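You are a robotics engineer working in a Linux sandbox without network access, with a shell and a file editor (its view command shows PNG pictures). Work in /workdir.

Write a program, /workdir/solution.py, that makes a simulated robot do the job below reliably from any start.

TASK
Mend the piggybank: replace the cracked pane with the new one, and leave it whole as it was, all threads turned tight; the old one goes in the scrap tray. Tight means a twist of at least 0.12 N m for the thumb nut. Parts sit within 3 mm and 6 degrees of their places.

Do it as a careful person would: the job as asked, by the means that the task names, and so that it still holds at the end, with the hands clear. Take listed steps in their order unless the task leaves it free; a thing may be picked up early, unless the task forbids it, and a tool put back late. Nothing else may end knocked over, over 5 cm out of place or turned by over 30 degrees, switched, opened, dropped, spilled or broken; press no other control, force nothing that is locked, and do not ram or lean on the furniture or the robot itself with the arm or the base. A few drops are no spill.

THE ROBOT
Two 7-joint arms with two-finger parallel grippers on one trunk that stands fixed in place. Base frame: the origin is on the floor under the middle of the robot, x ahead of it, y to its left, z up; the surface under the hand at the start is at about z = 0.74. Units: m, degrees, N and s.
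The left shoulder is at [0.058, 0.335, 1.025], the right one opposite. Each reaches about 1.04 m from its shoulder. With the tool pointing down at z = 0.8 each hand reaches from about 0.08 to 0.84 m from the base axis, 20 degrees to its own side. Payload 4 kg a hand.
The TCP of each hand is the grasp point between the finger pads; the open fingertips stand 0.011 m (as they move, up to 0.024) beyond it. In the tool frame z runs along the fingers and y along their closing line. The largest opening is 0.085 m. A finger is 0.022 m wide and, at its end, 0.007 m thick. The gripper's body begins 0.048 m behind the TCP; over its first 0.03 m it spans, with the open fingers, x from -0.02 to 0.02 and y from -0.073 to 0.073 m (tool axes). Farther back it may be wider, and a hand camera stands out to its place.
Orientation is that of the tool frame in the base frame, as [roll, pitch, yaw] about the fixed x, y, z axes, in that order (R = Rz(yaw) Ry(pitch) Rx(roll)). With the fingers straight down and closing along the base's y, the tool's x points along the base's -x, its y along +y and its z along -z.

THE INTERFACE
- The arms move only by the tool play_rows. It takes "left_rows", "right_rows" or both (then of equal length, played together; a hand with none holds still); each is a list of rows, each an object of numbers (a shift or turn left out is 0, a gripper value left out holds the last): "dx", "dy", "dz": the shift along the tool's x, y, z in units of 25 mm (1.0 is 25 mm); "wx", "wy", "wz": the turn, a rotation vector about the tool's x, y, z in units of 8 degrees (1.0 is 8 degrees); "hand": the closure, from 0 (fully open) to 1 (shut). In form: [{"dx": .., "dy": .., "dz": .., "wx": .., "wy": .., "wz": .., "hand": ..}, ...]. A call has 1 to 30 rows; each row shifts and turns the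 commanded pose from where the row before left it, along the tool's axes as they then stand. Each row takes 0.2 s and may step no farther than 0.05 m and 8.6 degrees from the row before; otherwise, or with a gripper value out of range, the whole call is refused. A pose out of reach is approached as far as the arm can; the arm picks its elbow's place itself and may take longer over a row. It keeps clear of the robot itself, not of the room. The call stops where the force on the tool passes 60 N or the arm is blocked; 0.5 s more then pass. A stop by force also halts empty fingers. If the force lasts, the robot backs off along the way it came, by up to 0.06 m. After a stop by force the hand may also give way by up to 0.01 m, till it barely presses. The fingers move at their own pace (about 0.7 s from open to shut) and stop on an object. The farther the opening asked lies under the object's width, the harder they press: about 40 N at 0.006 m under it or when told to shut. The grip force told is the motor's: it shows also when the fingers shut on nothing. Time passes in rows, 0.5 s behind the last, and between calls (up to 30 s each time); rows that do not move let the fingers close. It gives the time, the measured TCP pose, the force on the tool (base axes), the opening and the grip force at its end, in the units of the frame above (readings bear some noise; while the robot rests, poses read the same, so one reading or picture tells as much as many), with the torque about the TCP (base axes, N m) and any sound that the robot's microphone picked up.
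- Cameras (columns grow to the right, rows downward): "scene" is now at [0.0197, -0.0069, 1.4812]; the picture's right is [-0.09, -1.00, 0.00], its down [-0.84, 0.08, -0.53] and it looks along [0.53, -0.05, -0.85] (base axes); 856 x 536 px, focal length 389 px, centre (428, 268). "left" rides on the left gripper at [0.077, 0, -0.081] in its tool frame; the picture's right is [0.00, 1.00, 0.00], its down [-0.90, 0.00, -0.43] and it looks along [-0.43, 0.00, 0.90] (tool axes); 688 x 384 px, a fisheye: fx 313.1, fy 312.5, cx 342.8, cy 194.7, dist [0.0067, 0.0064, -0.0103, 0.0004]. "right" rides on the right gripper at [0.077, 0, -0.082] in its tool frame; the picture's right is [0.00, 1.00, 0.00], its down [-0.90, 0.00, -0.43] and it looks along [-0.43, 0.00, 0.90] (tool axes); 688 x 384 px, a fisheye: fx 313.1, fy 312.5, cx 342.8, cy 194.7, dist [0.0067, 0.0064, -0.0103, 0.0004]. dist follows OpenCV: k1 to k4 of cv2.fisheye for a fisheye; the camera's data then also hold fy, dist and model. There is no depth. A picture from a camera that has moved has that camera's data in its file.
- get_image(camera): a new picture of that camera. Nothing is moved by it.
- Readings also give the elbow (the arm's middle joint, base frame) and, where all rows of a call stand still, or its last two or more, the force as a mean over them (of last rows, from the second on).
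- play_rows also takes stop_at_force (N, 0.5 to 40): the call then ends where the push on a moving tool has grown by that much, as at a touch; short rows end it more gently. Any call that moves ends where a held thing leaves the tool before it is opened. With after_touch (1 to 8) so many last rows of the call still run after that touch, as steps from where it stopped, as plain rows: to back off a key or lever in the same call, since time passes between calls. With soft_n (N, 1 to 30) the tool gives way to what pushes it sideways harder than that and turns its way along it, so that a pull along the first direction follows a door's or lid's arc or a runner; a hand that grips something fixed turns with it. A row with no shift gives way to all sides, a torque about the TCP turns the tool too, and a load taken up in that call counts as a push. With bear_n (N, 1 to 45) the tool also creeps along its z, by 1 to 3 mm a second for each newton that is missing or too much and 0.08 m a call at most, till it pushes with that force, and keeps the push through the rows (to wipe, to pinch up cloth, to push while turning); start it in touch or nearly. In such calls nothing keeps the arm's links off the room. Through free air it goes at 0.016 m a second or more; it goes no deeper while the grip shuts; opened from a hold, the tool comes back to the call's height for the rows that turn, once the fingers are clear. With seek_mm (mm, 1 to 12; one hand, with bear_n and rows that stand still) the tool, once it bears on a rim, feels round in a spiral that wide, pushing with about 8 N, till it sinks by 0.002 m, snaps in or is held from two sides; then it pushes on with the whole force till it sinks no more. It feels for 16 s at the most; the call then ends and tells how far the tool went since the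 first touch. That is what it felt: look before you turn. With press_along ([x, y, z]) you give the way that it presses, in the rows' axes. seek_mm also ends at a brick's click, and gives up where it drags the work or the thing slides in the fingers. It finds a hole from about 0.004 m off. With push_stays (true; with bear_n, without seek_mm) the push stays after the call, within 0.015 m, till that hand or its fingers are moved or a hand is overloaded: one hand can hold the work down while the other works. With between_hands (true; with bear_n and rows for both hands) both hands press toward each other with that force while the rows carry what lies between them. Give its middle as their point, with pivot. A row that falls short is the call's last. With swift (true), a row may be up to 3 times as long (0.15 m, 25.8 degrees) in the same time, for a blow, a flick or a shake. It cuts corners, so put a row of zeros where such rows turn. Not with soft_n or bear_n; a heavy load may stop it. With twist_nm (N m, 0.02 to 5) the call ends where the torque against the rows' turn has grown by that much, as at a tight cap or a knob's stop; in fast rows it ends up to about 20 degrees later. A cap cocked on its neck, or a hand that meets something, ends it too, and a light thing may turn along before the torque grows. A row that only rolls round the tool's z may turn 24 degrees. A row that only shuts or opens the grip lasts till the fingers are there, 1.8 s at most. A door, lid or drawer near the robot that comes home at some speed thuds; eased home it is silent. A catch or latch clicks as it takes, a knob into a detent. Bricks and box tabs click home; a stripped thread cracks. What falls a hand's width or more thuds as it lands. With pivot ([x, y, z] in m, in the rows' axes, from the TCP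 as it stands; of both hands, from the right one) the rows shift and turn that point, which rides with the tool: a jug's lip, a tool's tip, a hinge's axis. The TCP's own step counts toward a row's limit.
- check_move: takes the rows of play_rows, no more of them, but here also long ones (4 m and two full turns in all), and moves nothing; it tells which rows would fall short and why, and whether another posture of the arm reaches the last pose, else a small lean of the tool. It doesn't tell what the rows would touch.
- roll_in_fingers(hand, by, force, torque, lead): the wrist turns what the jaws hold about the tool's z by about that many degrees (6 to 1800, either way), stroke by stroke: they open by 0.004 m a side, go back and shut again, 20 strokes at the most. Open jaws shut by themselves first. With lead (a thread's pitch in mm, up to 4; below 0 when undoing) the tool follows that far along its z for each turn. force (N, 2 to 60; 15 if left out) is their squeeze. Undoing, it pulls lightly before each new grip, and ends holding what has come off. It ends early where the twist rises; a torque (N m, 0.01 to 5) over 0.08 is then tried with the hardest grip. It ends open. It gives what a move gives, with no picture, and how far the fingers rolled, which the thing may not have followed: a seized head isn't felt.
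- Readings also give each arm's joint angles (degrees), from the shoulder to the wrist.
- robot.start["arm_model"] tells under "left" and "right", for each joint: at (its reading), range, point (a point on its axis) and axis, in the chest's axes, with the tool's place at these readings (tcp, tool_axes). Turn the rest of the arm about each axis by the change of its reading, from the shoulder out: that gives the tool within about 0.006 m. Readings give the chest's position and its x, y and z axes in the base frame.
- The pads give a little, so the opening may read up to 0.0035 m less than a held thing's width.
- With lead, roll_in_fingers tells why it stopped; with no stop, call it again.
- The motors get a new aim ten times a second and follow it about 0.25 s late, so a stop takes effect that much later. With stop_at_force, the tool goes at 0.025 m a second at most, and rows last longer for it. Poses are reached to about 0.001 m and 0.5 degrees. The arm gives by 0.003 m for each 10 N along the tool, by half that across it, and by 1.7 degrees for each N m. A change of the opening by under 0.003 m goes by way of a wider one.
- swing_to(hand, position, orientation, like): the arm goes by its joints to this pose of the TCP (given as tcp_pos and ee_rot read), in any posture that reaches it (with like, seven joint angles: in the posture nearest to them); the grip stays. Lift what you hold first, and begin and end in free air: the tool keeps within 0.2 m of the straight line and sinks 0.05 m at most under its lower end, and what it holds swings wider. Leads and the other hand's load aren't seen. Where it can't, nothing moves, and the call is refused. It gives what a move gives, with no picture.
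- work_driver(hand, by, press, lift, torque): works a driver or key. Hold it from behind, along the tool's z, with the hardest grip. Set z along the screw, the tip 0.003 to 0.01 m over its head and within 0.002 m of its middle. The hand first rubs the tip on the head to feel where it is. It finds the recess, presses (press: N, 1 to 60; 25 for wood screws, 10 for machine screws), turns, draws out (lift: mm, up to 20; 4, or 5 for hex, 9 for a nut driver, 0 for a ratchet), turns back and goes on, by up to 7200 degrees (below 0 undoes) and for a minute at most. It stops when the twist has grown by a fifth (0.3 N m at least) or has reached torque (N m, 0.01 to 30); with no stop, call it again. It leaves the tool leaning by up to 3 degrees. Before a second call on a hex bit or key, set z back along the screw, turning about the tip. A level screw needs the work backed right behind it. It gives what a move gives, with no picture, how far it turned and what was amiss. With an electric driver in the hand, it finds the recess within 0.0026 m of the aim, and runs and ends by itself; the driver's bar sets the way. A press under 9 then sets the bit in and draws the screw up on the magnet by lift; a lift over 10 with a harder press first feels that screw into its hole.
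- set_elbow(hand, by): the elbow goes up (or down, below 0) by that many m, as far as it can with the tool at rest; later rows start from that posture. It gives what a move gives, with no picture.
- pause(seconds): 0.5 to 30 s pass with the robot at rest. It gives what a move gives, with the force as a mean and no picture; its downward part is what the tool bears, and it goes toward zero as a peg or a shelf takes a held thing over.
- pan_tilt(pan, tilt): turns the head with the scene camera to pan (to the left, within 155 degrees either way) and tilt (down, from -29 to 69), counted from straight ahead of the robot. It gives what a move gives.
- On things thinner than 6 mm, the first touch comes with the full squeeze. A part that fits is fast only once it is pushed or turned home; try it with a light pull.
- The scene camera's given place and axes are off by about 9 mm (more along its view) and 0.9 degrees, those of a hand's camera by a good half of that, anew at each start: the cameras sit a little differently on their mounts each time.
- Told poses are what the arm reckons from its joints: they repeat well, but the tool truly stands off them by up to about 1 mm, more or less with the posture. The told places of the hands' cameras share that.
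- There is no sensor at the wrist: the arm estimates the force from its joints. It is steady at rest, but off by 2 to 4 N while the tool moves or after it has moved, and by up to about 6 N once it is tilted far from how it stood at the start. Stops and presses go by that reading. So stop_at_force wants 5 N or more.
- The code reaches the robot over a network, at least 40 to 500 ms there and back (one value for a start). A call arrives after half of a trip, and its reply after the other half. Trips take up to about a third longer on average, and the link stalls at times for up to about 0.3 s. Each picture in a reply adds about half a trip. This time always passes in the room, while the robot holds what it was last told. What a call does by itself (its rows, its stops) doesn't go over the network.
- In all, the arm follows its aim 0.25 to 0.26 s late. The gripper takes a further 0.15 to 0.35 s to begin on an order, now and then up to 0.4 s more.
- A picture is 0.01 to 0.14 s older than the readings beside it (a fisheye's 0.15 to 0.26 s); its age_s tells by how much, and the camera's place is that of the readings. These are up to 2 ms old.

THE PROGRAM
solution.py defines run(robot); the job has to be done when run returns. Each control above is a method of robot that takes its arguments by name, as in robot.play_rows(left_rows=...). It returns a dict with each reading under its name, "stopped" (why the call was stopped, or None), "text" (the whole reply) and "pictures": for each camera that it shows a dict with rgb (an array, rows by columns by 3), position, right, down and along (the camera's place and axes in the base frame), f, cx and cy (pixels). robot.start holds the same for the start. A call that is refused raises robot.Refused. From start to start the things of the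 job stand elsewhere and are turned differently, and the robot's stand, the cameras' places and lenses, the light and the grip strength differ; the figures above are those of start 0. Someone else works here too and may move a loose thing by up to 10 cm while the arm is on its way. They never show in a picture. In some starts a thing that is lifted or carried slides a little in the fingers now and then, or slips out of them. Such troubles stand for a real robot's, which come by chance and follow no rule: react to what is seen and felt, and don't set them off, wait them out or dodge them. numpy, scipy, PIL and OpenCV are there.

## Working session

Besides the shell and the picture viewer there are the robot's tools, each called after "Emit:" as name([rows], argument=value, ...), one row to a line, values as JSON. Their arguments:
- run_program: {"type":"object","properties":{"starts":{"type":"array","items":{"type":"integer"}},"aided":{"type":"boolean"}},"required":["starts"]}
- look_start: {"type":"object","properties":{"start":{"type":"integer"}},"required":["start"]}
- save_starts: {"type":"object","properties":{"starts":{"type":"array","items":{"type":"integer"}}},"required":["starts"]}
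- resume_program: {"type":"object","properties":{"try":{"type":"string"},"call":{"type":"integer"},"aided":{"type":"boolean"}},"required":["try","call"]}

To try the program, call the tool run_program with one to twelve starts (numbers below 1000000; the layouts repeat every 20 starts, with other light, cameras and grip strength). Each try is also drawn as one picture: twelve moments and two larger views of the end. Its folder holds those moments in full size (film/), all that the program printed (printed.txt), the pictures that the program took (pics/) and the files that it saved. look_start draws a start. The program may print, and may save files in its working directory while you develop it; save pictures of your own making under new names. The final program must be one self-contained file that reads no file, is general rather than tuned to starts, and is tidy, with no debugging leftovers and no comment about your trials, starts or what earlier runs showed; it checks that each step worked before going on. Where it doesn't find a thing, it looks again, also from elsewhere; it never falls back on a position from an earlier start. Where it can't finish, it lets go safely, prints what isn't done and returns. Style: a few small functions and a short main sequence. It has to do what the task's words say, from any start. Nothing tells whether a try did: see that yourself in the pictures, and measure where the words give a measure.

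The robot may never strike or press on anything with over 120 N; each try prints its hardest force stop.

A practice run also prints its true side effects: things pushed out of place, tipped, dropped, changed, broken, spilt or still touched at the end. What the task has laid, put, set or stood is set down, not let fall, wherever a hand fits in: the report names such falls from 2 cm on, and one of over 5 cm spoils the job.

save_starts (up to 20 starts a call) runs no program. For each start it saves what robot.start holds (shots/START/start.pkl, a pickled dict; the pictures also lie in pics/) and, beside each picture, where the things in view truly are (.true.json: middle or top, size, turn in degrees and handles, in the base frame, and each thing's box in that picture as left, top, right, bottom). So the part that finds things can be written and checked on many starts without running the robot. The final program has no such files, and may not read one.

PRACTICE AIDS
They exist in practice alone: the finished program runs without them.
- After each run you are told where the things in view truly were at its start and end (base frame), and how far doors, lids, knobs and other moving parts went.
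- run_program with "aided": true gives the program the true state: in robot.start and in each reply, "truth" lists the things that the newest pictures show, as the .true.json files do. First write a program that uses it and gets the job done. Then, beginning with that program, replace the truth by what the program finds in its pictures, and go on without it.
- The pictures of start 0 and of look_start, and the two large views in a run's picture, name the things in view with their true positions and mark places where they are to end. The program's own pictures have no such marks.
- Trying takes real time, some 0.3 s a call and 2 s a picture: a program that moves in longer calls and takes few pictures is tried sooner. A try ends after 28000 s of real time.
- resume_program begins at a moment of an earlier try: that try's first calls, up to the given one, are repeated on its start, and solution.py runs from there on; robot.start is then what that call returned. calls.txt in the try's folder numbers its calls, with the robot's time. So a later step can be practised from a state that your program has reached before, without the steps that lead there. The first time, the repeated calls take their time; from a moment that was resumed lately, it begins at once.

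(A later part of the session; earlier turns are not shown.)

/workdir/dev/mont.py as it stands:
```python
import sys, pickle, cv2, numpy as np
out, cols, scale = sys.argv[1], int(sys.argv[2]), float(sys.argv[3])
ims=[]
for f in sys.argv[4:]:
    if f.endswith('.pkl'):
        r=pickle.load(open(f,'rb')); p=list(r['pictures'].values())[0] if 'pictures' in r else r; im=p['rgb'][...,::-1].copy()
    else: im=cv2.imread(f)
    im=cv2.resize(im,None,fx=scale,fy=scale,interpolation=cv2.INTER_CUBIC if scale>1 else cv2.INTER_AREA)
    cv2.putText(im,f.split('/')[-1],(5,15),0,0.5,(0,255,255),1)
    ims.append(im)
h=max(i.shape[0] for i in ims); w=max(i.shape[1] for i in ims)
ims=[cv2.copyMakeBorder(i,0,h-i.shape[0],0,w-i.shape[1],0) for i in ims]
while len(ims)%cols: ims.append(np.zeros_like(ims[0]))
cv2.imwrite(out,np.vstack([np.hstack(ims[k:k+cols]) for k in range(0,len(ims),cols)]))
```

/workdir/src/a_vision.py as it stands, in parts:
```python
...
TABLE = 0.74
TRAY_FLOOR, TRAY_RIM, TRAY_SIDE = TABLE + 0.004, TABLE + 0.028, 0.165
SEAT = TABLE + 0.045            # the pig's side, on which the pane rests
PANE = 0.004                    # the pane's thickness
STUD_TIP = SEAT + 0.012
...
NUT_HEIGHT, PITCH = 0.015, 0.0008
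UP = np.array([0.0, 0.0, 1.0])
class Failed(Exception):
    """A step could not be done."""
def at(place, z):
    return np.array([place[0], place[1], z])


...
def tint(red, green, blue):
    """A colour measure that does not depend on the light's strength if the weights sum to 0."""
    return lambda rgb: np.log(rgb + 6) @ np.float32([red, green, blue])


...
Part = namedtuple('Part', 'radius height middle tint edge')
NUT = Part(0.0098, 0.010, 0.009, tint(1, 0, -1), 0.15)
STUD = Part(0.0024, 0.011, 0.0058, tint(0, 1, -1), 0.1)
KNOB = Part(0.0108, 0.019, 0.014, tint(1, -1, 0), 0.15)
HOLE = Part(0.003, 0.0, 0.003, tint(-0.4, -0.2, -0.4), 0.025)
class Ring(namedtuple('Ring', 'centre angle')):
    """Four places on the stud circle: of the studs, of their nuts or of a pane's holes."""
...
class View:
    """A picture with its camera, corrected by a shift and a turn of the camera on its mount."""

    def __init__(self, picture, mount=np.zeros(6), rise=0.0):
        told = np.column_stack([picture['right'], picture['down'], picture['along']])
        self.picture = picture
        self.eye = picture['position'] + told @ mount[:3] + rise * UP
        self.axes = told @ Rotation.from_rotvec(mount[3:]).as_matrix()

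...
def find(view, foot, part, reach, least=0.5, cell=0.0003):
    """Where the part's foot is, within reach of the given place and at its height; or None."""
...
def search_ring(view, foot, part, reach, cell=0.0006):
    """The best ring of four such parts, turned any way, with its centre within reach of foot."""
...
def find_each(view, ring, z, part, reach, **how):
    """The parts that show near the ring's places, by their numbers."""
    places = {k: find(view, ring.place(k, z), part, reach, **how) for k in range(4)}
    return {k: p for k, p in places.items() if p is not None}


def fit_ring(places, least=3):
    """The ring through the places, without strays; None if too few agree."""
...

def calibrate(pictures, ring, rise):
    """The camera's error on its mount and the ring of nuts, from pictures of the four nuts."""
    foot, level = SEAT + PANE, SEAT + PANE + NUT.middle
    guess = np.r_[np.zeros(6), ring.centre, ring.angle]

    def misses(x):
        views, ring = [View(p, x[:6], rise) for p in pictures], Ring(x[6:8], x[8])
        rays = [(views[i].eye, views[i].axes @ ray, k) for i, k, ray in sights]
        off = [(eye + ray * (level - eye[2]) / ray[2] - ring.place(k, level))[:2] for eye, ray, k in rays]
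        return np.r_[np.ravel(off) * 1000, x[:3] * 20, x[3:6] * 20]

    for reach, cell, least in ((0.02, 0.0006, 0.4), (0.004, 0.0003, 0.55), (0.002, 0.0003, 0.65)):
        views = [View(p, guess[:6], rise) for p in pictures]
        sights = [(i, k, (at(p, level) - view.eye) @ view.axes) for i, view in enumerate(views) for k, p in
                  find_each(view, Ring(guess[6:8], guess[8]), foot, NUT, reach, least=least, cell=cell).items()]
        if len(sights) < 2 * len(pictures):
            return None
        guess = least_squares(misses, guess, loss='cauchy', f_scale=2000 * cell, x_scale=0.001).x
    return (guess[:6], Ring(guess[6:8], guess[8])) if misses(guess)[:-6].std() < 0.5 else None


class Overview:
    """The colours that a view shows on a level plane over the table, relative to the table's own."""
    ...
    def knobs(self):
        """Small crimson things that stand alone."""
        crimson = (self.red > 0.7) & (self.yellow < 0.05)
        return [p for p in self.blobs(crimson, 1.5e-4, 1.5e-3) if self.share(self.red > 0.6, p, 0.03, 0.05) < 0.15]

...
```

```bash
cd /workdir && python3 - <<'EOF'
s=open('src/a_vision.py').read()
s=s.replace("def __init__(self, picture, mount=np.zeros(6), rise=0.0):","def __init__(self, picture, mount=np.zeros(6)):")
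s=s.replace(" + rise * UP","").replace("def calibrate(pictures, ring, rise):","def calibrate(pictures, ring):").replace("x[:6], rise)","x[:6])").replace("guess[:6], rise)","guess[:6])")
s=s.replace("KNOB = Part(0.0108, 0.019, 0.014, tint(1, -1, 0), 0.15)","KNOB = Part(0.0098, 0.018, 0.0145, tint(1, -1, 0), 0.15)\nOLD_KNOB = KNOB._replace(tint=tint(0, -1, 1), edge=0.06)\nSCRAPPED_KNOB = KNOB._replace(tint=tint(-1, 0, 1), edge=0.1)")
open('src/a_vision.py','w').write(s)
EOF
grep -n rise src/a_vision.py
cat > src/b_arm.py <<'EOF'


# ---------------------------------------------------------------- moving

CARRY = 0.85                    # height of the TCP at which what it holds clears the pig
NUT_GRIP, KNOB_GRIP = 0.0275, 0.033     # height of the TCP over the foot of the gripped part
AROUND = 0.036                  # an opening that goes round a nut or a knob
POSTURE = [-16, 30, -52, 82, 24, 80, 143]


def upright(yaw):
    return Rotation.from_euler('xyz', [180, 0, 180 + yaw], degrees=True)


def fingers(gap):
    return {'hand': 1 - gap / 0.085}


class Arm:
    """One hand and its camera. The hand points down and is placed by its TCP and its yaw."""

    def __init__(self, robot, side):
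        self.robot, self.side, self.outward = robot, side, 1 if side == 'left' else -1
        self.mount, self.yaw = np.zeros(6), 0.0
        self.aim, self.aim_turn = np.zeros(3), upright(0)
        self.read(robot.start, 1)

    def read(self, reply, trust):
        """Takes a reply's readings. The aim, from which rows go on, is drawn that far toward them."""
        self.place, self.gap = np.array(reply[f'{self.side}_tcp_pos']), reply[f'{self.side}_finger_gap']
        self.turn = Rotation.from_euler('xyz', reply[f'{self.side}_ee_rot'], degrees=True)
        self.aim = self.aim + trust * (self.place - self.aim)
        self.aim_turn *= Rotation.from_rotvec(trust * (self.aim_turn.inv() * self.turn).as_rotvec())
        self.yaw += np.degrees((self.aim_turn * upright(self.yaw).inv()).as_rotvec()[2])
        return reply

    def path(self, place, yaw, step):
        """Rows that lead the aim there."""
        count = int(max(np.linalg.norm(place - self.aim) / step, abs(yaw - self.yaw) / 7.5)) + 1
        rows = []
        for place, yaw in zip(np.linspace(self.aim, place, count + 1)[1:], np.linspace(self.yaw, yaw, count + 1)[1:]):
            shift = self.aim_turn.inv().apply(place - self.aim) / 0.025
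            turn = (self.aim_turn.inv() * upright(yaw)).as_rotvec(degrees=True) / 8
            rows.append(dict(zip(('dx', 'dy', 'dz', 'wx', 'wy', 'wz'), map(float, (*shift, *turn)))))
            self.aim, self.aim_turn, self.yaw = place, upright(yaw), yaw
        return rows

    def play(self, rows, trust=0.0, **how):
        """Plays the rows; tells why they were stopped, if they were."""
        for first in range(0, len(rows), 30):
            reply = self.robot.play_rows(**{f'{self.side}_rows': rows[first:first + 30]}, **how)
            self.read(reply, 1 if reply['stopped'] else trust * (first + 30 >= len(rows)))
            if reply['stopped']:
                return reply['stopped']
        return None

    def move(self, place, yaw=None, step=0.03, gap=None):
        """Goes there through free air, and goes on if what the hand held has left it."""
        yaw = self.yaw if yaw is None else yaw
        for _ in range(3):
            rows = self.path(place, yaw, step) + [{}]
            rows[0].update({} if gap is None else fingers(gap))
            stopped = self.play(rows, trust=0.4)
            if np.linalg.norm(self.place - place) < 0.003 and not stopped:
                return
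        raise Failed(f'the {self.side} hand did not get to {np.round(place, 3)}: {stopped}')

    def lift(self, z=CARRY, step=0.02):
        self.move(at(self.aim, z), step=step)

    def touch(self, place):
        """Goes slowly toward the place until something is in the way; tells whether it was."""
        return bool(self.play(self.path(place, self.yaw, 0.002), stop_at_force=6))

    def grip(self, gap):
        self.play([fingers(gap)])

    def holds(self):
        return 0.016 < self.gap < 0.024

    def roll(self, **how):
        return self.read(self.robot.roll_in_fingers(hand=self.side, force=40, **how), 1)

    def look(self):
        return View(self.robot.get_image(camera=self.side)['pictures'][self.side], self.mount)

    def rest(self):
        """Goes up and aside, out of the way of the other hand and of the head's view."""
        self.lift(max(self.aim[2], 0.92), step=0.03)
        self.move(np.array([0.42, 0.42 * self.outward, 1.05]), 0, step=0.04)

    def limber(self):
        """Takes the posture in which the wrist has room to turn."""
        self.rest()
        self.read(self.robot.swing_to(hand=self.side, position=self.aim.tolist(), orientation=[180, 0, 180], like=POSTURE), 1)
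EOF
cat > src/c_job.py <<'EOF'


# ---------------------------------------------------------------- the job

def spot(robot, z, finder):
    """What the finder sees with the head's camera, which looks round until it sees something."""
    for pan, tilt in ((0, 58), (-20, 50), (20, 50), (0, 68)):
        robot.pan_tilt(pan=pan, tilt=tilt)
        view = View(robot.get_image(camera='scene')['pictures']['scene'])
        seen = finder(Overview(view, np.array([0.5, 0, z]), 0.6))
        if seen is not None and len(seen):
            return seen
    return None


def survey(arm, pig):
    """Looks at the four nuts from several sides, which sets the hand's camera right."""
    arm.move(at(pig, 0.96), 0, step=0.04, gap=0.085)
    pictures = [arm.look().picture]
    ring = search_ring(View(pictures[0]), at(pig, SEAT + PANE), NUT, 0.045)
    for yaw, shift in ((-20, (0.025, 0)), (35, (0, 0.025)), (90, (-0.025, 0)), (145, (0, -0.025))):
        arm.move(at(ring.centre + shift, 0.87), yaw * arm.outward)
        pictures.append(arm.look().picture)
    result = calibrate(pictures, ring)
    if result is None:
        raise Failed('the four nuts were not made out')
    arm.mount, ring = result
    return ring


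def strokes(arm, count):
    """Half turns of the nut between the fingers, following its thread; below 0 they undo it."""
    way = np.sign(count)
    roll, back = [{'wz': way * 22.5 / 14}], [{'wz': -way * 22.5 / 14}]
    for _ in range(abs(count)):
        follow = [{**roll[0], 'dz': way * PITCH / 2 / 0.025}]
        if arm.play([fingers(0)] + roll * 7 + follow + roll * 6 + [fingers(0.028)] + back * 14):
            return
        arm.aim = arm.aim - way * PITCH / 2 * UP


def undo(arm, nut):
    arm.move(at(nut, CARRY), -160, gap=AROUND)
    nut = find(arm.look(), nut, NUT, 0.008)
    if nut is None:
        raise Failed('a nut was not found')
    arm.move(at(nut, CARRY))
    arm.move(nut + NUT_GRIP * UP, step=0.012)
    strokes(arm, -11)
    arm.roll(by=-720, lead=-PITCH * 1000)
    if not arm.holds():
        raise Failed('a nut did not come off')
    arm.lift()


def free_spot(view, near):
    """The place nearest to the given one where the table is bare."""
    sight = Overview(view, at(near, TABLE), 0.2)
    bare = sight.table
    for knob in sight.knobs():
        bare = bare & (np.linalg.norm(sight.places - knob, axis=-1) > 0.075)
    room = cv2.distanceTransform(np.uint8(bare), cv2.DIST_L2, 5) * sight.cell
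    places = sight.places[room > 0.03]
    return places[np.linalg.norm(places - near, axis=-1).argmin()]


def park(arm, ring):
    near = ring.centre - [0.16, 0]
    arm.move(at(near + [0.03, 0], CARRY), 0)
    place = free_spot(arm.look(), near)
    arm.move(at(place, CARRY))
    arm.move(at(place, TABLE + NUT_GRIP + 0.012))
    arm.touch(at(place, TABLE + NUT_GRIP - 0.005))
    arm.grip(AROUND)
    arm.lift(TABLE + 0.07)
    return find(arm.look(), at(place, TABLE), NUT, 0.01)


def scrap(robot, arm, ring):
    arm.rest()
    tray = spot(robot, TABLE + 0.014, Overview.tray)
    arm.move(at(ring.centre, CARRY + 0.02), 0, gap=AROUND)
    view = arm.look()
    ring = fit_ring(find_each(view, ring, SEAT, STUD, 0.006), 2)
    find(view, at(ring.centre, SEAT), OLD_KNOB, 0.006)
    arm.move(at(ring.centre, CARRY))
    arm.move(at(ring.centre, SEAT + KNOB_GRIP), step=0.012)
    arm.grip(0)
    arm.lift(SEAT + KNOB_GRIP + 0.016, step=0.003)
    arm.lift()
    arm.look()
    arm.move(at(tray + [0, 0.18], CARRY))
    tray = Overview(arm.look(), at(tray, TRAY_RIM - 0.005), 0.25).tray()
    arm.move(at(tray, CARRY))
    arm.look()
    arm.move(at(tray, TRAY_RIM + KNOB_GRIP + 0.008))
    arm.touch(at(tray, TABLE + KNOB_GRIP - 0.005))
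    arm.grip(AROUND)
    arm.lift(0.88)
    view = arm.look()
    Overview(view, at(tray, TRAY_RIM - 0.005), 0.25).tray()
    find(view, at(tray, TRAY_FLOOR), SCRAPPED_KNOB, 0.02)
    arm.rest()


def fit_pane(robot, arm, studs):
    knob = spot(robot, TABLE + 0.014, Overview.knobs)[0]
    arm.move(at(knob, 0.92), 0, gap=0.085)
    knob = Overview(arm.look(), at(knob, TABLE + 0.014), 0.2).knobs()[0]
    arm.move(at(knob, 0.82))
    view = arm.look()
    knob = find(view, at(knob, TABLE), KNOB, 0.02)
    holes = fit_ring(find_each(view, search_ring(view, knob, HOLE, 0.003), TABLE, HOLE, 0.003))
    yaw = np.degrees(holes.angle - studs.angle) % 90
    arm.move(at(holes.centre, 0.81), yaw, gap=AROUND)
    arm.look()
    arm.move(at(holes.centre, TABLE + KNOB_GRIP), step=0.012)
    arm.grip(0)
    arm.look()
    arm.lift()
    arm.move(arm.aim, 0)
    view = arm.look()
    held = Ring(arm.place[:2], studs.angle)
    held = fit_ring(find_each(view, held, arm.place[2] - KNOB_GRIP, HOLE, 0.005), 2)
    off, turn = held.centre - arm.place[:2], np.degrees(held.angle) - arm.yaw
    arm.move(at(studs.centre, CARRY))
    studs = fit_ring(find_each(arm.look(), studs, SEAT, STUD, 0.006), 2)
    arm.move(at(studs.centre - off, STUD_TIP + KNOB_GRIP + 0.004), np.degrees(studs.angle) - turn, step=0.01)
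    arm.look()
    arm.touch(at(studs.centre - off, SEAT + KNOB_GRIP - 0.005))
    arm.look()
    arm.grip(AROUND)
    arm.lift(0.87)
    view = arm.look()
    find(view, at(studs.centre, SEAT), KNOB, 0.01)
    find_each(view, studs, SEAT, STUD, 0.006)
    arm.rest()


def refit(arm, nut, stud):
    arm.move(at(nut, CARRY), 0, gap=AROUND)
    arm.lift(TABLE + 0.07)
    nut = find(arm.look(), nut, NUT, 0.02)
    arm.move(at(nut, TABLE + 0.06))
    arm.move(nut + NUT_GRIP * UP, step=0.012)
    arm.grip(0)
    arm.lift()
    arm.move(at(stud, CARRY), 20)
    view = arm.look()
    held = find(view, arm.place - NUT_GRIP * UP, NUT, 0.006, least=0.3)
    stud = find(view, stud, STUD, 0.008)
    over = stud + (0 if held is None else arm.place - held)
    arm.move(at(over, STUD_TIP + NUT_GRIP + 0.004), step=0.01)
    arm.look()
    arm.touch(at(over, SEAT + NUT_GRIP))
    arm.look()
    for _ in range(11):
        strokes(arm, 1)
        arm.look()
    arm.roll(by=900, lead=PITCH * 1000, torque=0.2)
    arm.lift()
    arm.look()


def run(robot):
    left, right = Arm(robot, 'left'), Arm(robot, 'right')
    left.limber()
    right.limber()
    pig = spot(robot, SEAT, Overview.pig)
    left_ring = survey(left, pig)
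    left.rest()
    ring = survey(right, pig)
    parked = []
    for k in range(4):
        undo(right, ring.place(k, SEAT + PANE))
        parked.append(park(right, ring))
        right.lift()
    scrap(robot, right, ring)
    fit_pane(robot, left, left_ring)
    for k, nut in zip((0, 2, 1, 3), parked):
        refit(right, nut, ring.place(k, SEAT))
    right.rest()
EOF
cat > dev/log.py <<'EOF'


# ---- development logging (not part of the final program)
import sys as _sys, pickle as _pickle, traceback as _tb
_log = None
def _w(*a):
    global _log
    if _log is None:
        _log = open('log.txt', 'w')
    print(*a, file=_log, flush=True)
def _f(x):
    if isinstance(x, Ring): return 'Ring(%.4f %.4f %.2f)' % (x.centre[0], x.centre[1], np.degrees(x.angle))
    if isinstance(x, Part): return next((k for k, v in globals().items() if v is x), 'part')
    if isinstance(x, Arm): return x.side
    if isinstance(x, np.ndarray): return '[' + ' '.join('%.4f' % v for v in x.ravel()[:8]) + ']'
    if isinstance(x, (float, np.floating)): return '%.4f' % x
    if isinstance(x, dict): return '{' + ', '.join('%s: %s' % (k, _f(v)) for k, v in x.items() if k != 'rgb') + '}'
    if isinstance(x, (list, tuple)): return '(' + ', '.join(_f(v) for v in x[:6]) + ')'
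    if isinstance(x, (int, str, bool, type(None), np.integer, np.bool_)): return str(x)
    return type(x).__name__
def _who():
    f, names = _sys._getframe(2), []
    while f:
        n = f.f_code.co_name
        if f.f_globals is globals() and not n.startswith(('_', '<')) and n not in ('run', 'play'): names.append(n)
        f = f.f_back
    return '.'.join(names[::-1])
class _Robot:
    def __init__(s, r): s._r, s._n, s._p = r, 0, 0
    def __getattr__(s, name):
        a = getattr(s._r, name)
        if name in ('start', 'Refused'): return a
        def _call(**kw):
            who = _who()
            try:
                r = a(**kw)
            except Exception as e:
                _w('!!', who, name, 'raised', e); raise
            s._n += 1
            if name == 'get_image':
                s._p += 1
                _w(f'#{s._n} {who} PIC {s._p:03d} {kw["camera"]}')
                for t in r.get('truth') or []:
                    if t['name'] in ('thumb nut', 'new pane', 'cracked pane', 'scrap tray', 'piggy bank') and 'centre' in t:
                        _w('       T', t['name'], t['centre'], 'yaw', t.get('yaw'), 'tilt', t.get('tilt'), t.get('foot_top_z'))
            else:
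                k = kw.get('hand') or ('left' if 'left_rows' in kw else 'right')
                extra = {x: y for x, y in kw.items() if not x.endswith('_rows') and x != 'hand'}
                if k + '_tcp_pos' in r:
                    _w(f'#{s._n} {who} {"" if name == "play_rows" else name} {extra or ""} t={r["clock"]} {k[0]}', r[k + '_tcp_pos'], r[k + '_ee_rot'], 'F', r.get(k + '_mean force', r[k + '_force']), 'Tz', r[k + '_ft_torque'][2], 'gap', r[k + '_finger_gap'], r[k + '_grip_force'], 'j7', r[k + '_joint angles'][6], ('STOP ' + r['stopped'][:150]) if r.get('stopped') else '')
                    if name == 'swing_to': _w('       joints', r[k + '_joint angles'])
                for l in r['text'].split('\n'):
                    if not l.startswith(('left_', 'right_', 'chest', 'head', 'clock', 'truth')) and l.strip() and (name == 'roll_in_fingers' or 'sound' in l or 'heard' in l or 'microphone' in l or 'seek_mm' in kw): _w('       |', l[:300])
            return r
        return _call
def _wrap(owner, name):
    fn = owner[name] if isinstance(owner, dict) else getattr(owner, name)
    def _g(*a, **k):
        out = fn(*a, **k)
        if 'calibrate' not in _who():
            _w('    >', name, *[_f(x) for x in a if not isinstance(x, (View, Overview, _Robot)) and name != 'calibrate'], '=>', _f(out), *(['score %.2f' % _best[0]] if name == 'find' else []))
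        return out
    if isinstance(owner, dict): owner[name] = _g
    else: setattr(owner, name, _g)
_best = [0]
_mm = match_map
def match_map(*a):
    m = _mm(*a); _best[0] = m.max(); return m
for _n in ('find', 'fit_ring', 'search_ring', 'calibrate', 'free_spot'):
    if _n in globals(): _wrap(globals(), _n)
for _n in ('pig', 'tray', 'knobs', 'nuts'):
    if hasattr(Overview, _n): _wrap(Overview, _n)
_run = run
def run(robot):
    try:
        _run(_Robot(robot))
    except Exception as e:
        _w(_tb.format_exc()); print('EXC', repr(e)[:200])
EOF
cat > dev/build.sh <<'EOF'
#!/bin/bash
# build.sh [final | extra files...]
cd /workdir
if [ "$1" = final ]; then cat src/a_*.py src/b_*.py src/c_*.py > solution.py
else cat src/a_*.py src/b_*.py src/c_*.py "$@" dev/log.py > solution.py; fi
python3 -c "import ast;ast.parse(open('solution.py').read())" && wc -l solution.py
EOF
chmod +x dev/build.sh; dev/build.sh; python3 -c "
import sys; sys.path.insert(0,'.')
import solution"; ls runs/004_start0/pics | head -5; head -3 runs/004_start0/calls.txt | cut -c1-200
```

```text
599 solution.py
000_left.json
000_left.png
000_right.json
000_right.png
000_scene.json
1 4.0 s play_rows
2 5.0 s play_rows
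3 6.4 s play_rows
```

Emit:
run_program(starts=[0,4,5,15], aided=true)

```text
start 0: the program ran to its end; ended at 45 s after 32 calls; force stops 0; side effects: none; picture: runs/006_start0/film.png
truly, at the start (base frame, m): new pane middle [0.576, 0.256, 0.752], turned 116.0 degrees; thumb nut middle [0.588, -0.038, 0.796], turned -90.0 degrees; thumb nut middle [0.588, 0.038, 0.796], turned -90.0 degrees; thumb nut middle [0.512, 0.038, 0.796], turned -90.0 degrees; thumb nut middle [0.512, -0.038, 0.796], turned -90.0 degrees; cracked pane middle [0.55, 0.0, 0.797], turned -90.0 degrees; pig scrap top [0.409, -0.257, 0.744], turned -111.0 degrees; scrap tray middle [0.409, -0.257, 0.754], turned -111.0 degrees; piggy bank middle [0.552, 0.015, 0.773], turned -90.0 degrees
truly, at the end (base frame, m): new pane middle [0.576, 0.256, 0.752], turned 116.0 degrees; thumb nut middle [0.588, -0.038, 0.796], turned -90.0 degrees; thumb nut middle [0.588, 0.038, 0.796], turned -90.0 degrees; thumb nut middle [0.512, 0.038, 0.796], turned -90.0 degrees; thumb nut middle [0.512, -0.038, 0.796], turned -90.0 degrees; cracked pane middle [0.55, 0.0, 0.797], turned -90.0 degrees; pig scrap top [0.409, -0.257, 0.744], turned -111.0 degrees; piggy bank middle [0.552, 0.015, 0.773], turned -90.0 degrees; leaflet middle [0.88, -0.063, 0.873], turned -99.0 degrees; scrap tray middle [0.409, -0.257, 0.754], turned -111.0 degrees
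EXC Failed('a nut was not found')

start 4: the program ran to its end; ended at 67 s after 33 calls; force stops 0; side effects: none; picture: runs/006_start4/film.png
truly, at the start (base frame, m): new pane middle [0.628, 0.351, 0.752], turned -2.0 degrees; thumb nut middle [0.638, 0.062, 0.796], turned -90.0 degrees; thumb nut middle [0.638, 0.138, 0.796], turned -90.0 degrees; thumb nut middle [0.562, 0.138, 0.796], turned -90.0 degrees; thumb nut middle [0.562, 0.062, 0.796], turned -90.0 degrees; cracked pane middle [0.6, 0.1, 0.797], turned -90.0 degrees; pig scrap top [0.619, -0.166, 0.744], turned -60.0 degrees; piggy bank middle [0.602, 0.115, 0.773], turned -90.0 degrees; scrap tray middle [0.619, -0.166, 0.754], turned -60.0 degrees
truly, at the end (base frame, m): new pane middle [0.628, 0.351, 0.752], turned -2.0 degrees; thumb nut middle [0.638, 0.062, 0.796], turned -90.0 degrees; thumb nut middle [0.638, 0.138, 0.796], turned -90.0 degrees; thumb nut middle [0.562, 0.138, 0.796], turned -90.0 degrees; thumb nut middle [0.562, 0.062, 0.796], turned -90.0 degrees; cracked pane middle [0.6, 0.1, 0.797], turned -90.0 degrees; pig scrap top [0.619, -0.166, 0.744], turned -60.0 degrees; piggy bank middle [0.602, 0.115, 0.773], turned -90.0 degrees; leaflet middle [0.923, 0.094, 0.873], turned -103.0 degrees; scrap tray middle [0.619, -0.166, 0.754], turned -60.0 degrees
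EXC Failed('the right hand did not get to [0.639 0.138 0.85 ]: None')

start 5: the program ran to its end; ended at 59 s after 33 calls; force stops 0; side effects: none; picture: runs/006_start5/film.png
truly, at the start (base frame, m): new pane middle [0.516, 0.111, 0.752], turned -105.0 degrees; thumb nut middle [0.638, -0.138, 0.796], turned -90.0 degrees; thumb nut middle [0.638, -0.062, 0.796], turned -90.0 degrees; thumb nut middle [0.562, -0.062, 0.796], turned -90.0 degrees; thumb nut middle [0.562, -0.138, 0.796], turned -90.0 degrees; cracked pane middle [0.6, -0.1, 0.797], turned -90.0 degrees; pig scrap top [0.58, -0.449, 0.744], turned -86.0 degrees; piggy bank middle [0.602, -0.085, 0.773], turned -90.0 degrees; scrap tray middle [0.58, -0.449, 0.754], turned -86.0 degrees
truly, at the end (base frame, m): new pane middle [0.516, 0.111, 0.752], turned -105.0 degrees; thumb nut middle [0.638, -0.138, 0.796], turned -90.0 degrees; thumb nut middle [0.638, -0.062, 0.796], turned -90.0 degrees; thumb nut middle [0.562, -0.062, 0.796], turned -90.0 degrees; thumb nut middle [0.562, -0.138, 0.796], turned -90.0 degrees; cracked pane middle [0.6, -0.1, 0.797], turned -90.0 degrees; pig scrap top [0.58, -0.449, 0.744], turned -86.0 degrees; piggy bank middle [0.602, -0.085, 0.773], turned -90.0 degrees; leaflet middle [0.9, -0.21, 0.873], turned -77.0 degrees; scrap tray middle [0.58, -0.449, 0.754], turned -86.0 degrees; half moon block middle [0.675, 0.64, 0.769], turned -81.0 degrees
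EXC Failed('a nut was not found')

start 15: the program ran to its end; ended at 65 s after 32 calls; force stops 0; side effects: none; picture: runs/006_start15/film.png
truly, at the start (base frame, m): new pane middle [0.616, 0.31, 0.752], turned 50.0 degrees; thumb nut middle [0.638, 0.012, 0.796], turned -90.0 degrees; thumb nut middle [0.638, 0.088, 0.796], turned -90.0 degrees; thumb nut middle [0.562, 0.088, 0.796], turned -90.0 degrees; thumb nut middle [0.562, 0.012, 0.796], turned -90.0 degrees; cracked pane middle [0.6, 0.05, 0.797], turned -90.0 degrees; pig scrap top [0.547, -0.274, 0.744], turned -70.0 degrees; scrap tray middle [0.547, -0.274, 0.754], turned -70.0 degrees; piggy bank middle [0.602, 0.065, 0.773], turned -90.0 degrees
truly, at the end (base frame, m): new pane middle [0.616, 0.31, 0.752], turned 50.0 degrees; thumb nut middle [0.638, 0.012, 0.796], turned -90.0 degrees; thumb nut middle [0.638, 0.088, 0.796], turned -90.0 degrees; thumb nut middle [0.562, 0.088, 0.796], turned -90.0 degrees; thumb nut middle [0.562, 0.012, 0.796], turned -90.0 degrees; cracked pane middle [0.6, 0.05, 0.797], turned -90.0 degrees; pig scrap top [0.547, -0.274, 0.744], turned -70.0 degrees; piggy bank middle [0.602, 0.065, 0.773], turned -90.0 degrees; leaflet middle [0.865, 0.12, 0.873], turned -81.0 degrees; scrap tray middle [0.547, -0.274, 0.754], turned -70.0 degrees
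EXC Failed('a nut was not found')
```

```bash
cd /workdir && grep -v '^       T' runs/006_start0/log.txt | cut -c1-230; for s in 4 5 15; do echo; grep -A1 swing runs/006_start$s/log.txt | cut -c1-400; tail -22 runs/006_start$s/log.txt | grep -v '^       T' | grep -E '^#|>' | cut -c1-230; done
```

```text
#1 limber.rest.lift.move   t=1.0 l [0.4985, 0.217, 1.013] [179.8, 0.2, 179.9] F [0.4, 0.0, 0.0] Tz 0.02 gap 0.0851 0.0 j7 143.3 
#2 limber.rest.move   t=3.0 l [0.4198, 0.4201, 1.05] [-179.8, 0.0, 179.8] F [0.5, -2.7, -0.9] Tz 0.1 gap 0.0851 0.1 j7 172.9 
#3 limber swing_to {'position': [0.41992, 0.42003999999999997, 1.05], 'orientation': [180, 0, 180], 'like': [-16, 30, -52, 82, 24, 80, 143]} t=5.6 l [0.4202, 0.4202, 1.0498] [-180.0, -0.2, 179.8] F [0.3, -1.9, -1.7] Tz 0.01 gap 0.
       joints [-62.5, 53.1, -110.0, 94.0, 50.4, 103.4, 137.1]
#4 limber.rest.lift.move   t=6.6 r [0.5196, -0.2599, 1.0296] [180.0, 0.0, 180.0] F [-1.98, 0.96, -1.35] Tz 0.0 gap 0.0851 0.2 j7 140.8 
#5 limber.rest.move   t=8.4 r [0.4199, -0.4202, 1.0497] [179.9, 0.1, 180.0] F [-0.1, -1.6, -0.9] Tz 0.02 gap 0.0851 0.1 j7 161.0 
#6 limber swing_to {'position': [0.41996, -0.42008, 1.0498800000000001], 'orientation': [180, 0, 180], 'like': [-16, 30, -52, 82, 24, 80, 143]} t=9.2 r [0.42, -0.4203, 1.0498] [180.0, 0.1, 180.0] F [0.7, -0.9, -1.8] Tz -0.08 gap 0
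       joints [-68.6, 31.0, -85.4, 94.2, 31.1, 84.0, 160.4]
#7 spot pan_tilt {'pan': 0, 'tilt': 58} t=10.4 r [0.4199, -0.4202, 1.0497] [179.9, 0.0, 180.0] F [0.1, -1.7, -1.5] Tz -0.08 gap 0.0851 0.1 j7 160.4 
#8 spot PIC 001 scene
    > pig => [0.5680 -0.0100]
#9 survey.move   t=14.0 l [0.5695, -0.0093, 0.9605] [179.9, 0.3, -179.6] F [-0.3, -0.1, -1.2] Tz 0.01 gap 0.0851 0.0 j7 118.4 
#10 survey.look PIC 002 left
    > search_ring [0.5680 -0.0100 0.7890] NUT 0.0450 => Ring(0.5476 -0.0022 45.00)
#11 survey.move   t=15.8 l [0.5742, -0.0015, 0.87] [179.9, -0.1, 160.3] F [0.8, -0.7, 0.3] Tz 0.03 gap 0.0851 0.0 j7 134.1 
#12 survey.look PIC 003 left
#13 survey.move   t=18.3 l [0.5481, 0.0229, 0.8707] [-179.7, 0.2, -145.2] F [0.2, -1.4, -1.9] Tz 0.02 gap 0.0851 0.1 j7 78.0 
#14 survey.look PIC 004 left
#15 survey.move   t=21.0 l [0.5233, -0.0024, 0.8706] [179.9, -0.1, -89.9] F [0.9, -1.2, -0.9] Tz 0.03 gap 0.0851 0.1 j7 22.8 
#16 survey.look PIC 005 left
#17 survey.move   t=23.6 l [0.5482, -0.0271, 0.8709] [180.0, -0.3, -34.9] F [-0.3, -0.4, -0.7] Tz -0.03 gap 0.0851 0.0 j7 -24.4 
#18 survey.look PIC 006 left
    > calibrate => ([0.0010 0.0041 -0.0042 0.0006 0.0015 -0.0048], Ring(0.5511 -0.0014 45.69))
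#19 rest.lift.move   t=25.2 l [0.5473, -0.0269, 0.9201] [180.0, -0.2, -34.9] F [0.2, -0.6, -0.3] Tz -0.06 gap 0.0851 0.1 j7 -23.0 
#20 rest.move   t=30.0 l [0.4208, 0.4196, 1.0511] [179.8, 0.0, -179.7] F [0.2, -1.2, -0.9] Tz 0.05 gap 0.0851 0.1 j7 138.4 
#21 survey.move   t=33.4 r [0.5669, -0.0093, 0.9594] [180.0, 0.0, 180.0] F [-0.4, -1.4, -1.2] Tz -0.17 gap 0.0851 0.1 j7 124.5 
#22 survey.look PIC 007 right
    > search_ring [0.5680 -0.0100 0.7890] NUT 0.0450 => Ring(0.5560 -0.0058 45.00)
#23 survey.move   t=35.1 r [0.5802, -0.0056, 0.87] [-180.0, -0.2, -159.8] F [-1.0, -1.4, -1.4] Tz 0.01 gap 0.0851 0.1 j7 141.7 
#24 survey.look PIC 008 right
#25 survey.move   t=37.7 r [0.5562, 0.0192, 0.8704] [-179.7, -0.1, 144.9] F [-1.1, -2.8, -2.2] Tz 0.07 gap 0.0851 0.0 j7 86.8 
#26 survey.look PIC 009 right
#27 survey.move   t=40.3 r [0.5308, -0.0056, 0.8699] [-180.0, 0.1, 89.8] F [0.1, -1.9, -1.7] Tz -0.01 gap 0.0851 0.0 j7 34.8 
#28 survey.look PIC 010 right
#29 survey.move   t=42.8 r [0.5559, -0.0307, 0.8704] [-179.7, -0.2, 35.1] F [-1.2, -0.5, -2.3] Tz 0.01 gap 0.0851 0.0 j7 -8.6 
#30 survey.look PIC 011 right
    > calibrate => ([0.0022 -0.0080 0.0035 0.0018 0.0143 -0.0026], Ring(0.5486 0.0005 45.21))
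#31 undo.move   t=44.8 r [0.5867, 0.0393, 0.8491] [179.8, 0.1, 20.1] F [0.3, -1.8, -1.8] Tz -0.02 gap 0.0365 0.0 j7 -23.3 
#32 undo.look PIC 012 right
    > find [0.5866 0.0388 0.7890] NUT 0.0080 => None score 0.48
Traceback (most recent call last):
  File "solution.py", line 597, in run
    _run(_Robot(robot))
    ~~~~^^^^^^^^^^^^^^^
  File "solution.py", line 514, in run
    undo(right, ring.place(k, SEAT + PANE))
    ~~~~^^^^^^^^^^^^^^^^^^^^^^^^^^^^^^^^^^^
  File "solution.py", line 385, in undo
    raise Failed('a nut was not found')
<run_path>.Failed: a nut was not found


#3 limber swing_to {'position': [0.41984, 0.42003999999999997, 1.05004], 'orientation': [180, 0, 180], 'like': [-16, 30, -52, 82, 24, 80, 143]} t=18.4 l [0.4198, 0.42, 1.0499] [179.9, -0.3, 180.0] F [-0.2, 0.0, -1.6] Tz -0.17 gap 0.0852 0.1 j7 136.0 
       joints [-62.0, 53.8, -110.8, 94.1, 51.0, 104.4, 136.0]
--
#6 limber swing_to {'position': [0.42012, -0.4198, 1.05], 'orientation': [180, 0, 180], 'like': [-16, 30, -52, 82, 24, 80, 143]} t=25.5 r [0.4202, -0.4194, 1.0501] [-179.9, 0.1, -179.8] F [2.1, 1.7, -0.8] Tz -0.1 gap 0.0852 0.0 j7 136.5 
       joints [-62.3, 53.4, -110.5, 94.3, 50.8, 103.7, 136.5]
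    > calibrate => ([0.0047 0.0043 0.0038 -0.0030 -0.0045 0.0021], Ring(0.6004 0.0995 44.85))
#31 undo.move   t=64.9 r [0.626, 0.1191, 0.8554] [-179.8, -0.2, 24.0] F [-0.2, 0.8, -0.3] Tz -0.03 gap 0.0364 0.0 j7 -15.9 
#32 undo.move   t=65.8 r [0.6267, 0.1204, 0.8543] [-179.8, -0.4, 23.5] F [-0.3, 1.4, -0.1] Tz 0.0 gap 0.0364 0.0 j7 -15.7 
#33 undo.move   t=66.7 r [0.6268, 0.1219, 0.8543] [-179.7, -0.5, 23.5] F [0.0, 1.2, -0.4] Tz -0.06 gap 0.0364 0.0 j7 -15.8 
<run_path>.Failed: the right hand did not get to [0.639 0.138 0.85 ]: None

#3 limber swing_to {'position': [0.42008, 0.4198, 1.05], 'orientation': [180, 0, 180], 'like': [-16, 30, -52, 82, 24, 80, 143]} t=6.8 l [0.4199, 0.42, 1.05] [-179.7, 0.0, 179.9] F [0.2, -1.1, -1.7] Tz -0.18 gap 0.0853 0.0 j7 136.7 
       joints [-62.6, 53.5, -110.5, 94.2, 50.6, 103.6, 136.7]
--
#6 limber swing_to {'position': [0.41988, -0.41992, 1.04976], 'orientation': [180, 0, 180], 'like': [-16, 30, -52, 82, 24, 80, 143]} t=18.4 r [0.4198, -0.4199, 1.0496] [-179.9, -0.3, -180.0] F [0.5, 0.2, 0.8] Tz 0.02 gap 0.0853 0.0 j7 136.7 
       joints [-62.3, 53.1, -110.0, 94.1, 50.4, 103.5, 136.7]
#32 undo.move   t=58.6 r [0.6384, -0.0624, 0.8502] [179.8, 0.1, 19.9] F [1.3, 0.5, 1.0] Tz 0.0 gap 0.036 0.1 j7 -25.8 
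#33 undo.look PIC 012 right
    > find [0.6380 -0.0622 0.7890] NUT 0.0080 => None score 0.38
<run_path>.Failed: a nut was not found

#3 limber swing_to {'position': [0.41984, 0.41996, 1.05024], 'orientation': [180, 0, 180], 'like': [-16, 30, -52, 82, 24, 80, 143]} t=12.4 l [0.42, 0.4198, 1.0501] [-179.8, 0.0, 180.0] F [-0.1, -0.4, 0.5] Tz -0.2 gap 0.0851 0.0 j7 136.6 
       joints [-62.6, 53.3, -110.4, 94.2, 50.6, 103.5, 136.6]
--
#6 limber swing_to {'position': [0.42003999999999997, -0.42016, 1.04992], 'orientation': [180, 0, 180], 'like': [-16, 30, -52, 82, 24, 80, 143]} t=19.2 r [0.4203, -0.4201, 1.0498] [180.0, -0.1, -179.9] F [0.7, 0.0, 1.0] Tz -0.03 gap 0.0851 0.0 j7 136.6 
       joints [-62.3, 53.4, -110.4, 94.1, 50.7, 103.7, 136.6]
#31 undo.move   t=64.0 r [0.6377, 0.0893, 0.8501] [179.9, 0.0, 20.0] F [-1.0, 0.5, -0.5] Tz 0.08 gap 0.0367 0.0 j7 -23.2 
#32 undo.look PIC 012 right
    > find [0.6379 0.0893 0.7890] NUT 0.0080 => None score 0.44
<run_path>.Failed: a nut was not found
```

```bash
cd /workdir && python3 - <<'EOF'
import json, numpy as np, pickle
for s in range(20):
    T={t['name']:np.array(t.get('centre',t.get('top')))[:2] for t in json.load(open(f'shots/{s}/pics/000_scene.true.json'))['things']}
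    st=pickle.load(open(f'shots/{s}/start.pkl','rb'))
    L=np.array([.059,.335]);R=np.array([.059,-.335]); n=np.linalg.norm
    c=T['cracked pane']
    print(s,c,'pig L %.3f R %.3f'%(n(c-L),n(c-R)),'| farnut L %.3f R %.3f'%(n(c+[.038,-.038]-L),n(c+[.038,.038]-R)),'| pane',T['new pane'],'L %.2f R %.2f'%(n(T['new pane']-L),n(T['new pane']-R)),'| tray',T['scrap tray'],'L %.2f R %.2f'%(n(T['scrap tray']-L),n(T['scrap tray']-R)), st['chest position'])
EOF
python3 dev/mont.py view/m.png 2 1 runs/006_start0/pics/012_right.png runs/006_start5/pics/012_right.png; ls runs/006_start0/pics
```

```text
0 [0.55 0.  ] pig L 0.594 R 0.594 | farnut L 0.647 R 0.647 | pane [0.576 0.256] L 0.52 R 0.79 | tray [ 0.409 -0.257] L 0.69 R 0.36 [-0.0001, 0.0001, 1.0249]
1 [ 0.6  -0.05] pig L 0.664 R 0.611 | farnut L 0.717 R 0.663 | pane [0.418 0.315] L 0.36 R 0.74 | tray [ 0.447 -0.286] L 0.73 R 0.39 [-0.0001, 0.0, 1.025]
2 [0.55 0.  ] pig L 0.594 R 0.594 | farnut L 0.647 R 0.647 | pane [0.524 0.25 ] L 0.47 R 0.75 | tray [ 0.448 -0.291] L 0.74 R 0.39 [0.0001, -0.0, 1.0248]
3 [0.6 0. ] pig L 0.636 R 0.636 | farnut L 0.689 R 0.689 | pane [0.577 0.275] L 0.52 R 0.80 | tray [ 0.604 -0.195] L 0.76 R 0.56 [0.0, -0.0, 1.0249]
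4 [0.6 0.1] pig L 0.590 R 0.694 | farnut L 0.640 R 0.748 | pane [0.628 0.351] L 0.57 R 0.89 | tray [ 0.619 -0.166] L 0.75 R 0.58 [-0.0001, -0.0001, 1.0249]
5 [ 0.6 -0.1] pig L 0.694 R 0.590 | farnut L 0.748 R 0.640 | pane [0.516 0.111] L 0.51 R 0.64 | tray [ 0.58  -0.449] L 0.94 R 0.53 [-0.0, -0.0002, 1.025]
6 [ 0.55 -0.05] pig L 0.624 R 0.568 | farnut L 0.677 R 0.620 | pane [0.452 0.272] L 0.40 R 0.72 | tray [ 0.456 -0.337] L 0.78 R 0.40 [-0.0001, 0.0, 1.025]
7 [ 0.6  -0.05] pig L 0.664 R 0.611 | farnut L 0.717 R 0.663 | pane [0.621 0.326] L 0.56 R 0.87 | tray [ 0.465 -0.368] L 0.81 R 0.41 [-0.0, 0.0001, 1.0248]
8 [0.6  0.05] pig L 0.611 R 0.664 | farnut L 0.663 R 0.717 | pane [0.571 0.286] L 0.51 R 0.80 | tray [ 0.585 -0.245] L 0.78 R 0.53 [0.0, 0.0, 1.0248]
9 [0.6  0.05] pig L 0.611 R 0.664 | farnut L 0.663 R 0.717 | pane [0.471 0.284] L 0.42 R 0.74 | tray [ 0.537 -0.24 ] L 0.75 R 0.49 [-0.0001, -0.0002, 1.0248]
10 [ 0.6  -0.05] pig L 0.664 R 0.611 | farnut L 0.717 R 0.663 | pane [0.532 0.187] L 0.50 R 0.70 | tray [ 0.62  -0.348] L 0.88 R 0.56 [-0.0001, 0.0001, 1.025]
11 [0.6 0. ] pig L 0.636 R 0.636 | farnut L 0.689 R 0.689 | pane [0.521 0.272] L 0.47 R 0.76 | tray [ 0.524 -0.286] L 0.78 R 0.47 [-0.0, 0.0001, 1.0247]
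12 [0.6  0.05] pig L 0.611 R 0.664 | farnut L 0.663 R 0.717 | pane [0.561 0.278] L 0.51 R 0.79 | tray [ 0.62  -0.255] L 0.81 R 0.57 [0.0002, -0.0001, 1.0247]
13 [0.55 0.  ] pig L 0.594 R 0.594 | farnut L 0.647 R 0.647 | pane [0.309 0.272] L 0.26 R 0.66 | tray [ 0.453 -0.251] L 0.71 R 0.40 [0.0, 0.0, 1.0245]
14 [ 0.6  -0.05] pig L 0.664 R 0.611 | farnut L 0.717 R 0.663 | pane [0.525 0.276] L 0.47 R 0.77 | tray [ 0.481 -0.262] L 0.73 R 0.43 [-0.0001, 0.0001, 1.0247]
15 [0.6  0.05] pig L 0.611 R 0.664 | farnut L 0.663 R 0.717 | pane [0.616 0.31 ] L 0.56 R 0.85 | tray [ 0.547 -0.274] L 0.78 R 0.49 [0.0001, -0.0001, 1.0247]
16 [0.6  0.05] pig L 0.611 R 0.664 | farnut L 0.663 R 0.717 | pane [0.476 0.319] L 0.42 R 0.78 | tray [ 0.639 -0.285] L 0.85 R 0.58 [-0.0001, -0.0001, 1.0249]
17 [0.55 0.  ] pig L 0.594 R 0.594 | farnut L 0.647 R 0.647 | pane [0.5   0.235] L 0.45 R 0.72 | tray [ 0.47  -0.203] L 0.68 R 0.43 [0.0001, 0.0001, 1.0248]
18 [ 0.65 -0.05] pig L 0.705 R 0.656 | farnut L 0.758 R 0.707 | pane [0.561 0.219] L 0.52 R 0.75 | tray [ 0.549 -0.378] L 0.87 R 0.49 [-0.0001, -0.0, 1.0247]
19 [ 0.55 -0.05] pig L 0.624 R 0.568 | farnut L 0.677 R 0.620 | pane [0.565 0.176] L 0.53 R 0.72 | tray [ 0.481 -0.354] L 0.81 R 0.42 [-0.0001, 0.0, 1.0249]
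000_left.json
000_left.png
000_right.json
000_right.png
000_scene.json
000_scene.png
009_scene.json
009_scene.png
011_left.json
011_left.png
014_left.json
014_left.png
016_left.json
016_left.png
019_left.json
019_left.png
021_left.json
021_left.png
026_right.json
026_right.png
029_right.json
029_right.png
031_right.json
031_right.png
034_right.json
034_right.png
036_right.json
036_right.png
038_right.json
038_right.png[ WARN:0@0.013] global loadsave.cpp:275 findDecoder imread_('runs/006_start0/pics/012_right.png'): can't open/read file: check file path/integrity
Traceback (most recent call last):
  File "/workdir/dev/mont.py", line 8, in <module>
    im=cv2.resize(im,None,fx=scale,fy=scale,interpolation=cv2.INTER_CUBIC if scale>1 else cv2.INTER_AREA)
cv2.error: OpenCV(4.12.0) /io/opencv/modules/imgproc/src/resize.cpp:4208: error: (-215:Assertion failed) !ssize.empty() in function 'resize'
```

View /workdir/view/m.png

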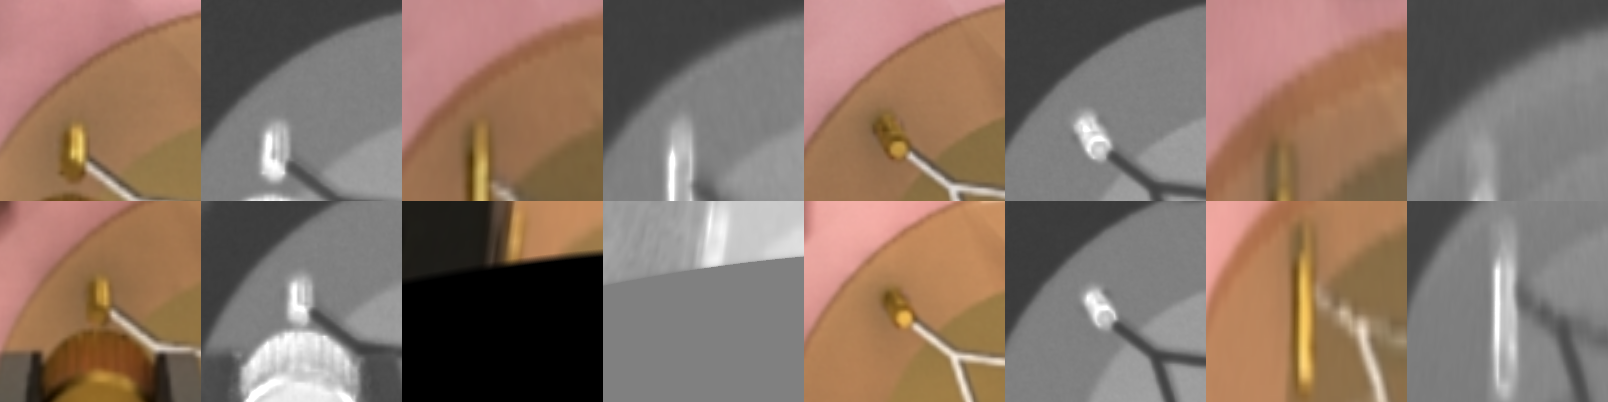

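```bash
cd /workdir && cat runs/006_start0/pics/038_right.json; cat > dev/pics.py <<'EOF'
import glob, json, re, sys, cv2, numpy as np
def files(run):
    return [f for f in sorted(glob.glob(f'{run}/pics/*.png'), key=lambda f:int(f.split('/')[-1].split('_')[0])) if not f.split('/')[-1].startswith('000')]
def load(run, n):
    f = files(run)[n-1]; p = json.load(open(f[:-4]+'.json'))
    p = {k:(np.array(v) if isinstance(v,list) else v) for k,v in p.items()}
    p['rgb'] = cv2.imread(f)[...,::-1].copy()
    return p
def mounts(run):
    out=[np.array([float(x) for x in m.split()]) for m in re.findall(r'> calibrate => \(\[([^\]]*)\]', open(f'{run}/log.txt').read())]
    return out
if __name__ == '__main__':
    # pics.py cols scale run:n,n,n ...
    cols, scale = int(sys.argv[1]), float(sys.argv[2]); ims=[]
    for a in sys.argv[3:]:
        run, ns = a.split(':')
        for n in ns.split(','):
            im = cv2.imread(files('runs/'+run)[int(n)-1])
            if im.shape[1]!=688: im=cv2.resize(im,(613,384),interpolation=cv2.INTER_AREA)
            im = cv2.resize(im,None,fx=scale,fy=scale,interpolation=cv2.INTER_CUBIC if scale>1 else cv2.INTER_AREA)
            cv2.putText(im,f'{run}:{n}',(5,15),0,0.5,(0,255,255),1); ims.append(im)
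    h=max(i.shape[0] for i in ims); w=max(i.shape[1] for i in ims)
    ims=[cv2.copyMakeBorder(i,0,h-i.shape[0],0,w-i.shape[1],0) for i in ims]
    while len(ims)%cols: ims.append(np.zeros_like(ims[0]))
    cv2.imwrite('view/m.png',np.vstack([np.hstack(ims[k:k+cols]) for k in range(0,len(ims),cols)]))
EOF
python3 dev/pics.py 2 1 006_start0:12 006_start5:12
```

```text
{"position": [0.6579, 0.0658, 0.9326], "right": [0.3447, -0.9387, 0.0037], "down": [-0.8473, -0.3095, 0.4316], "along": [-0.404, -0.1518, -0.9021], "f": 313.1, "cx": 342.8, "cy": 194.7, "fy": 312.5, "dist": [0.0067, 0.0064, -0.0103, 0.0004], "model": "fisheye", "age_s": 0.196}
```

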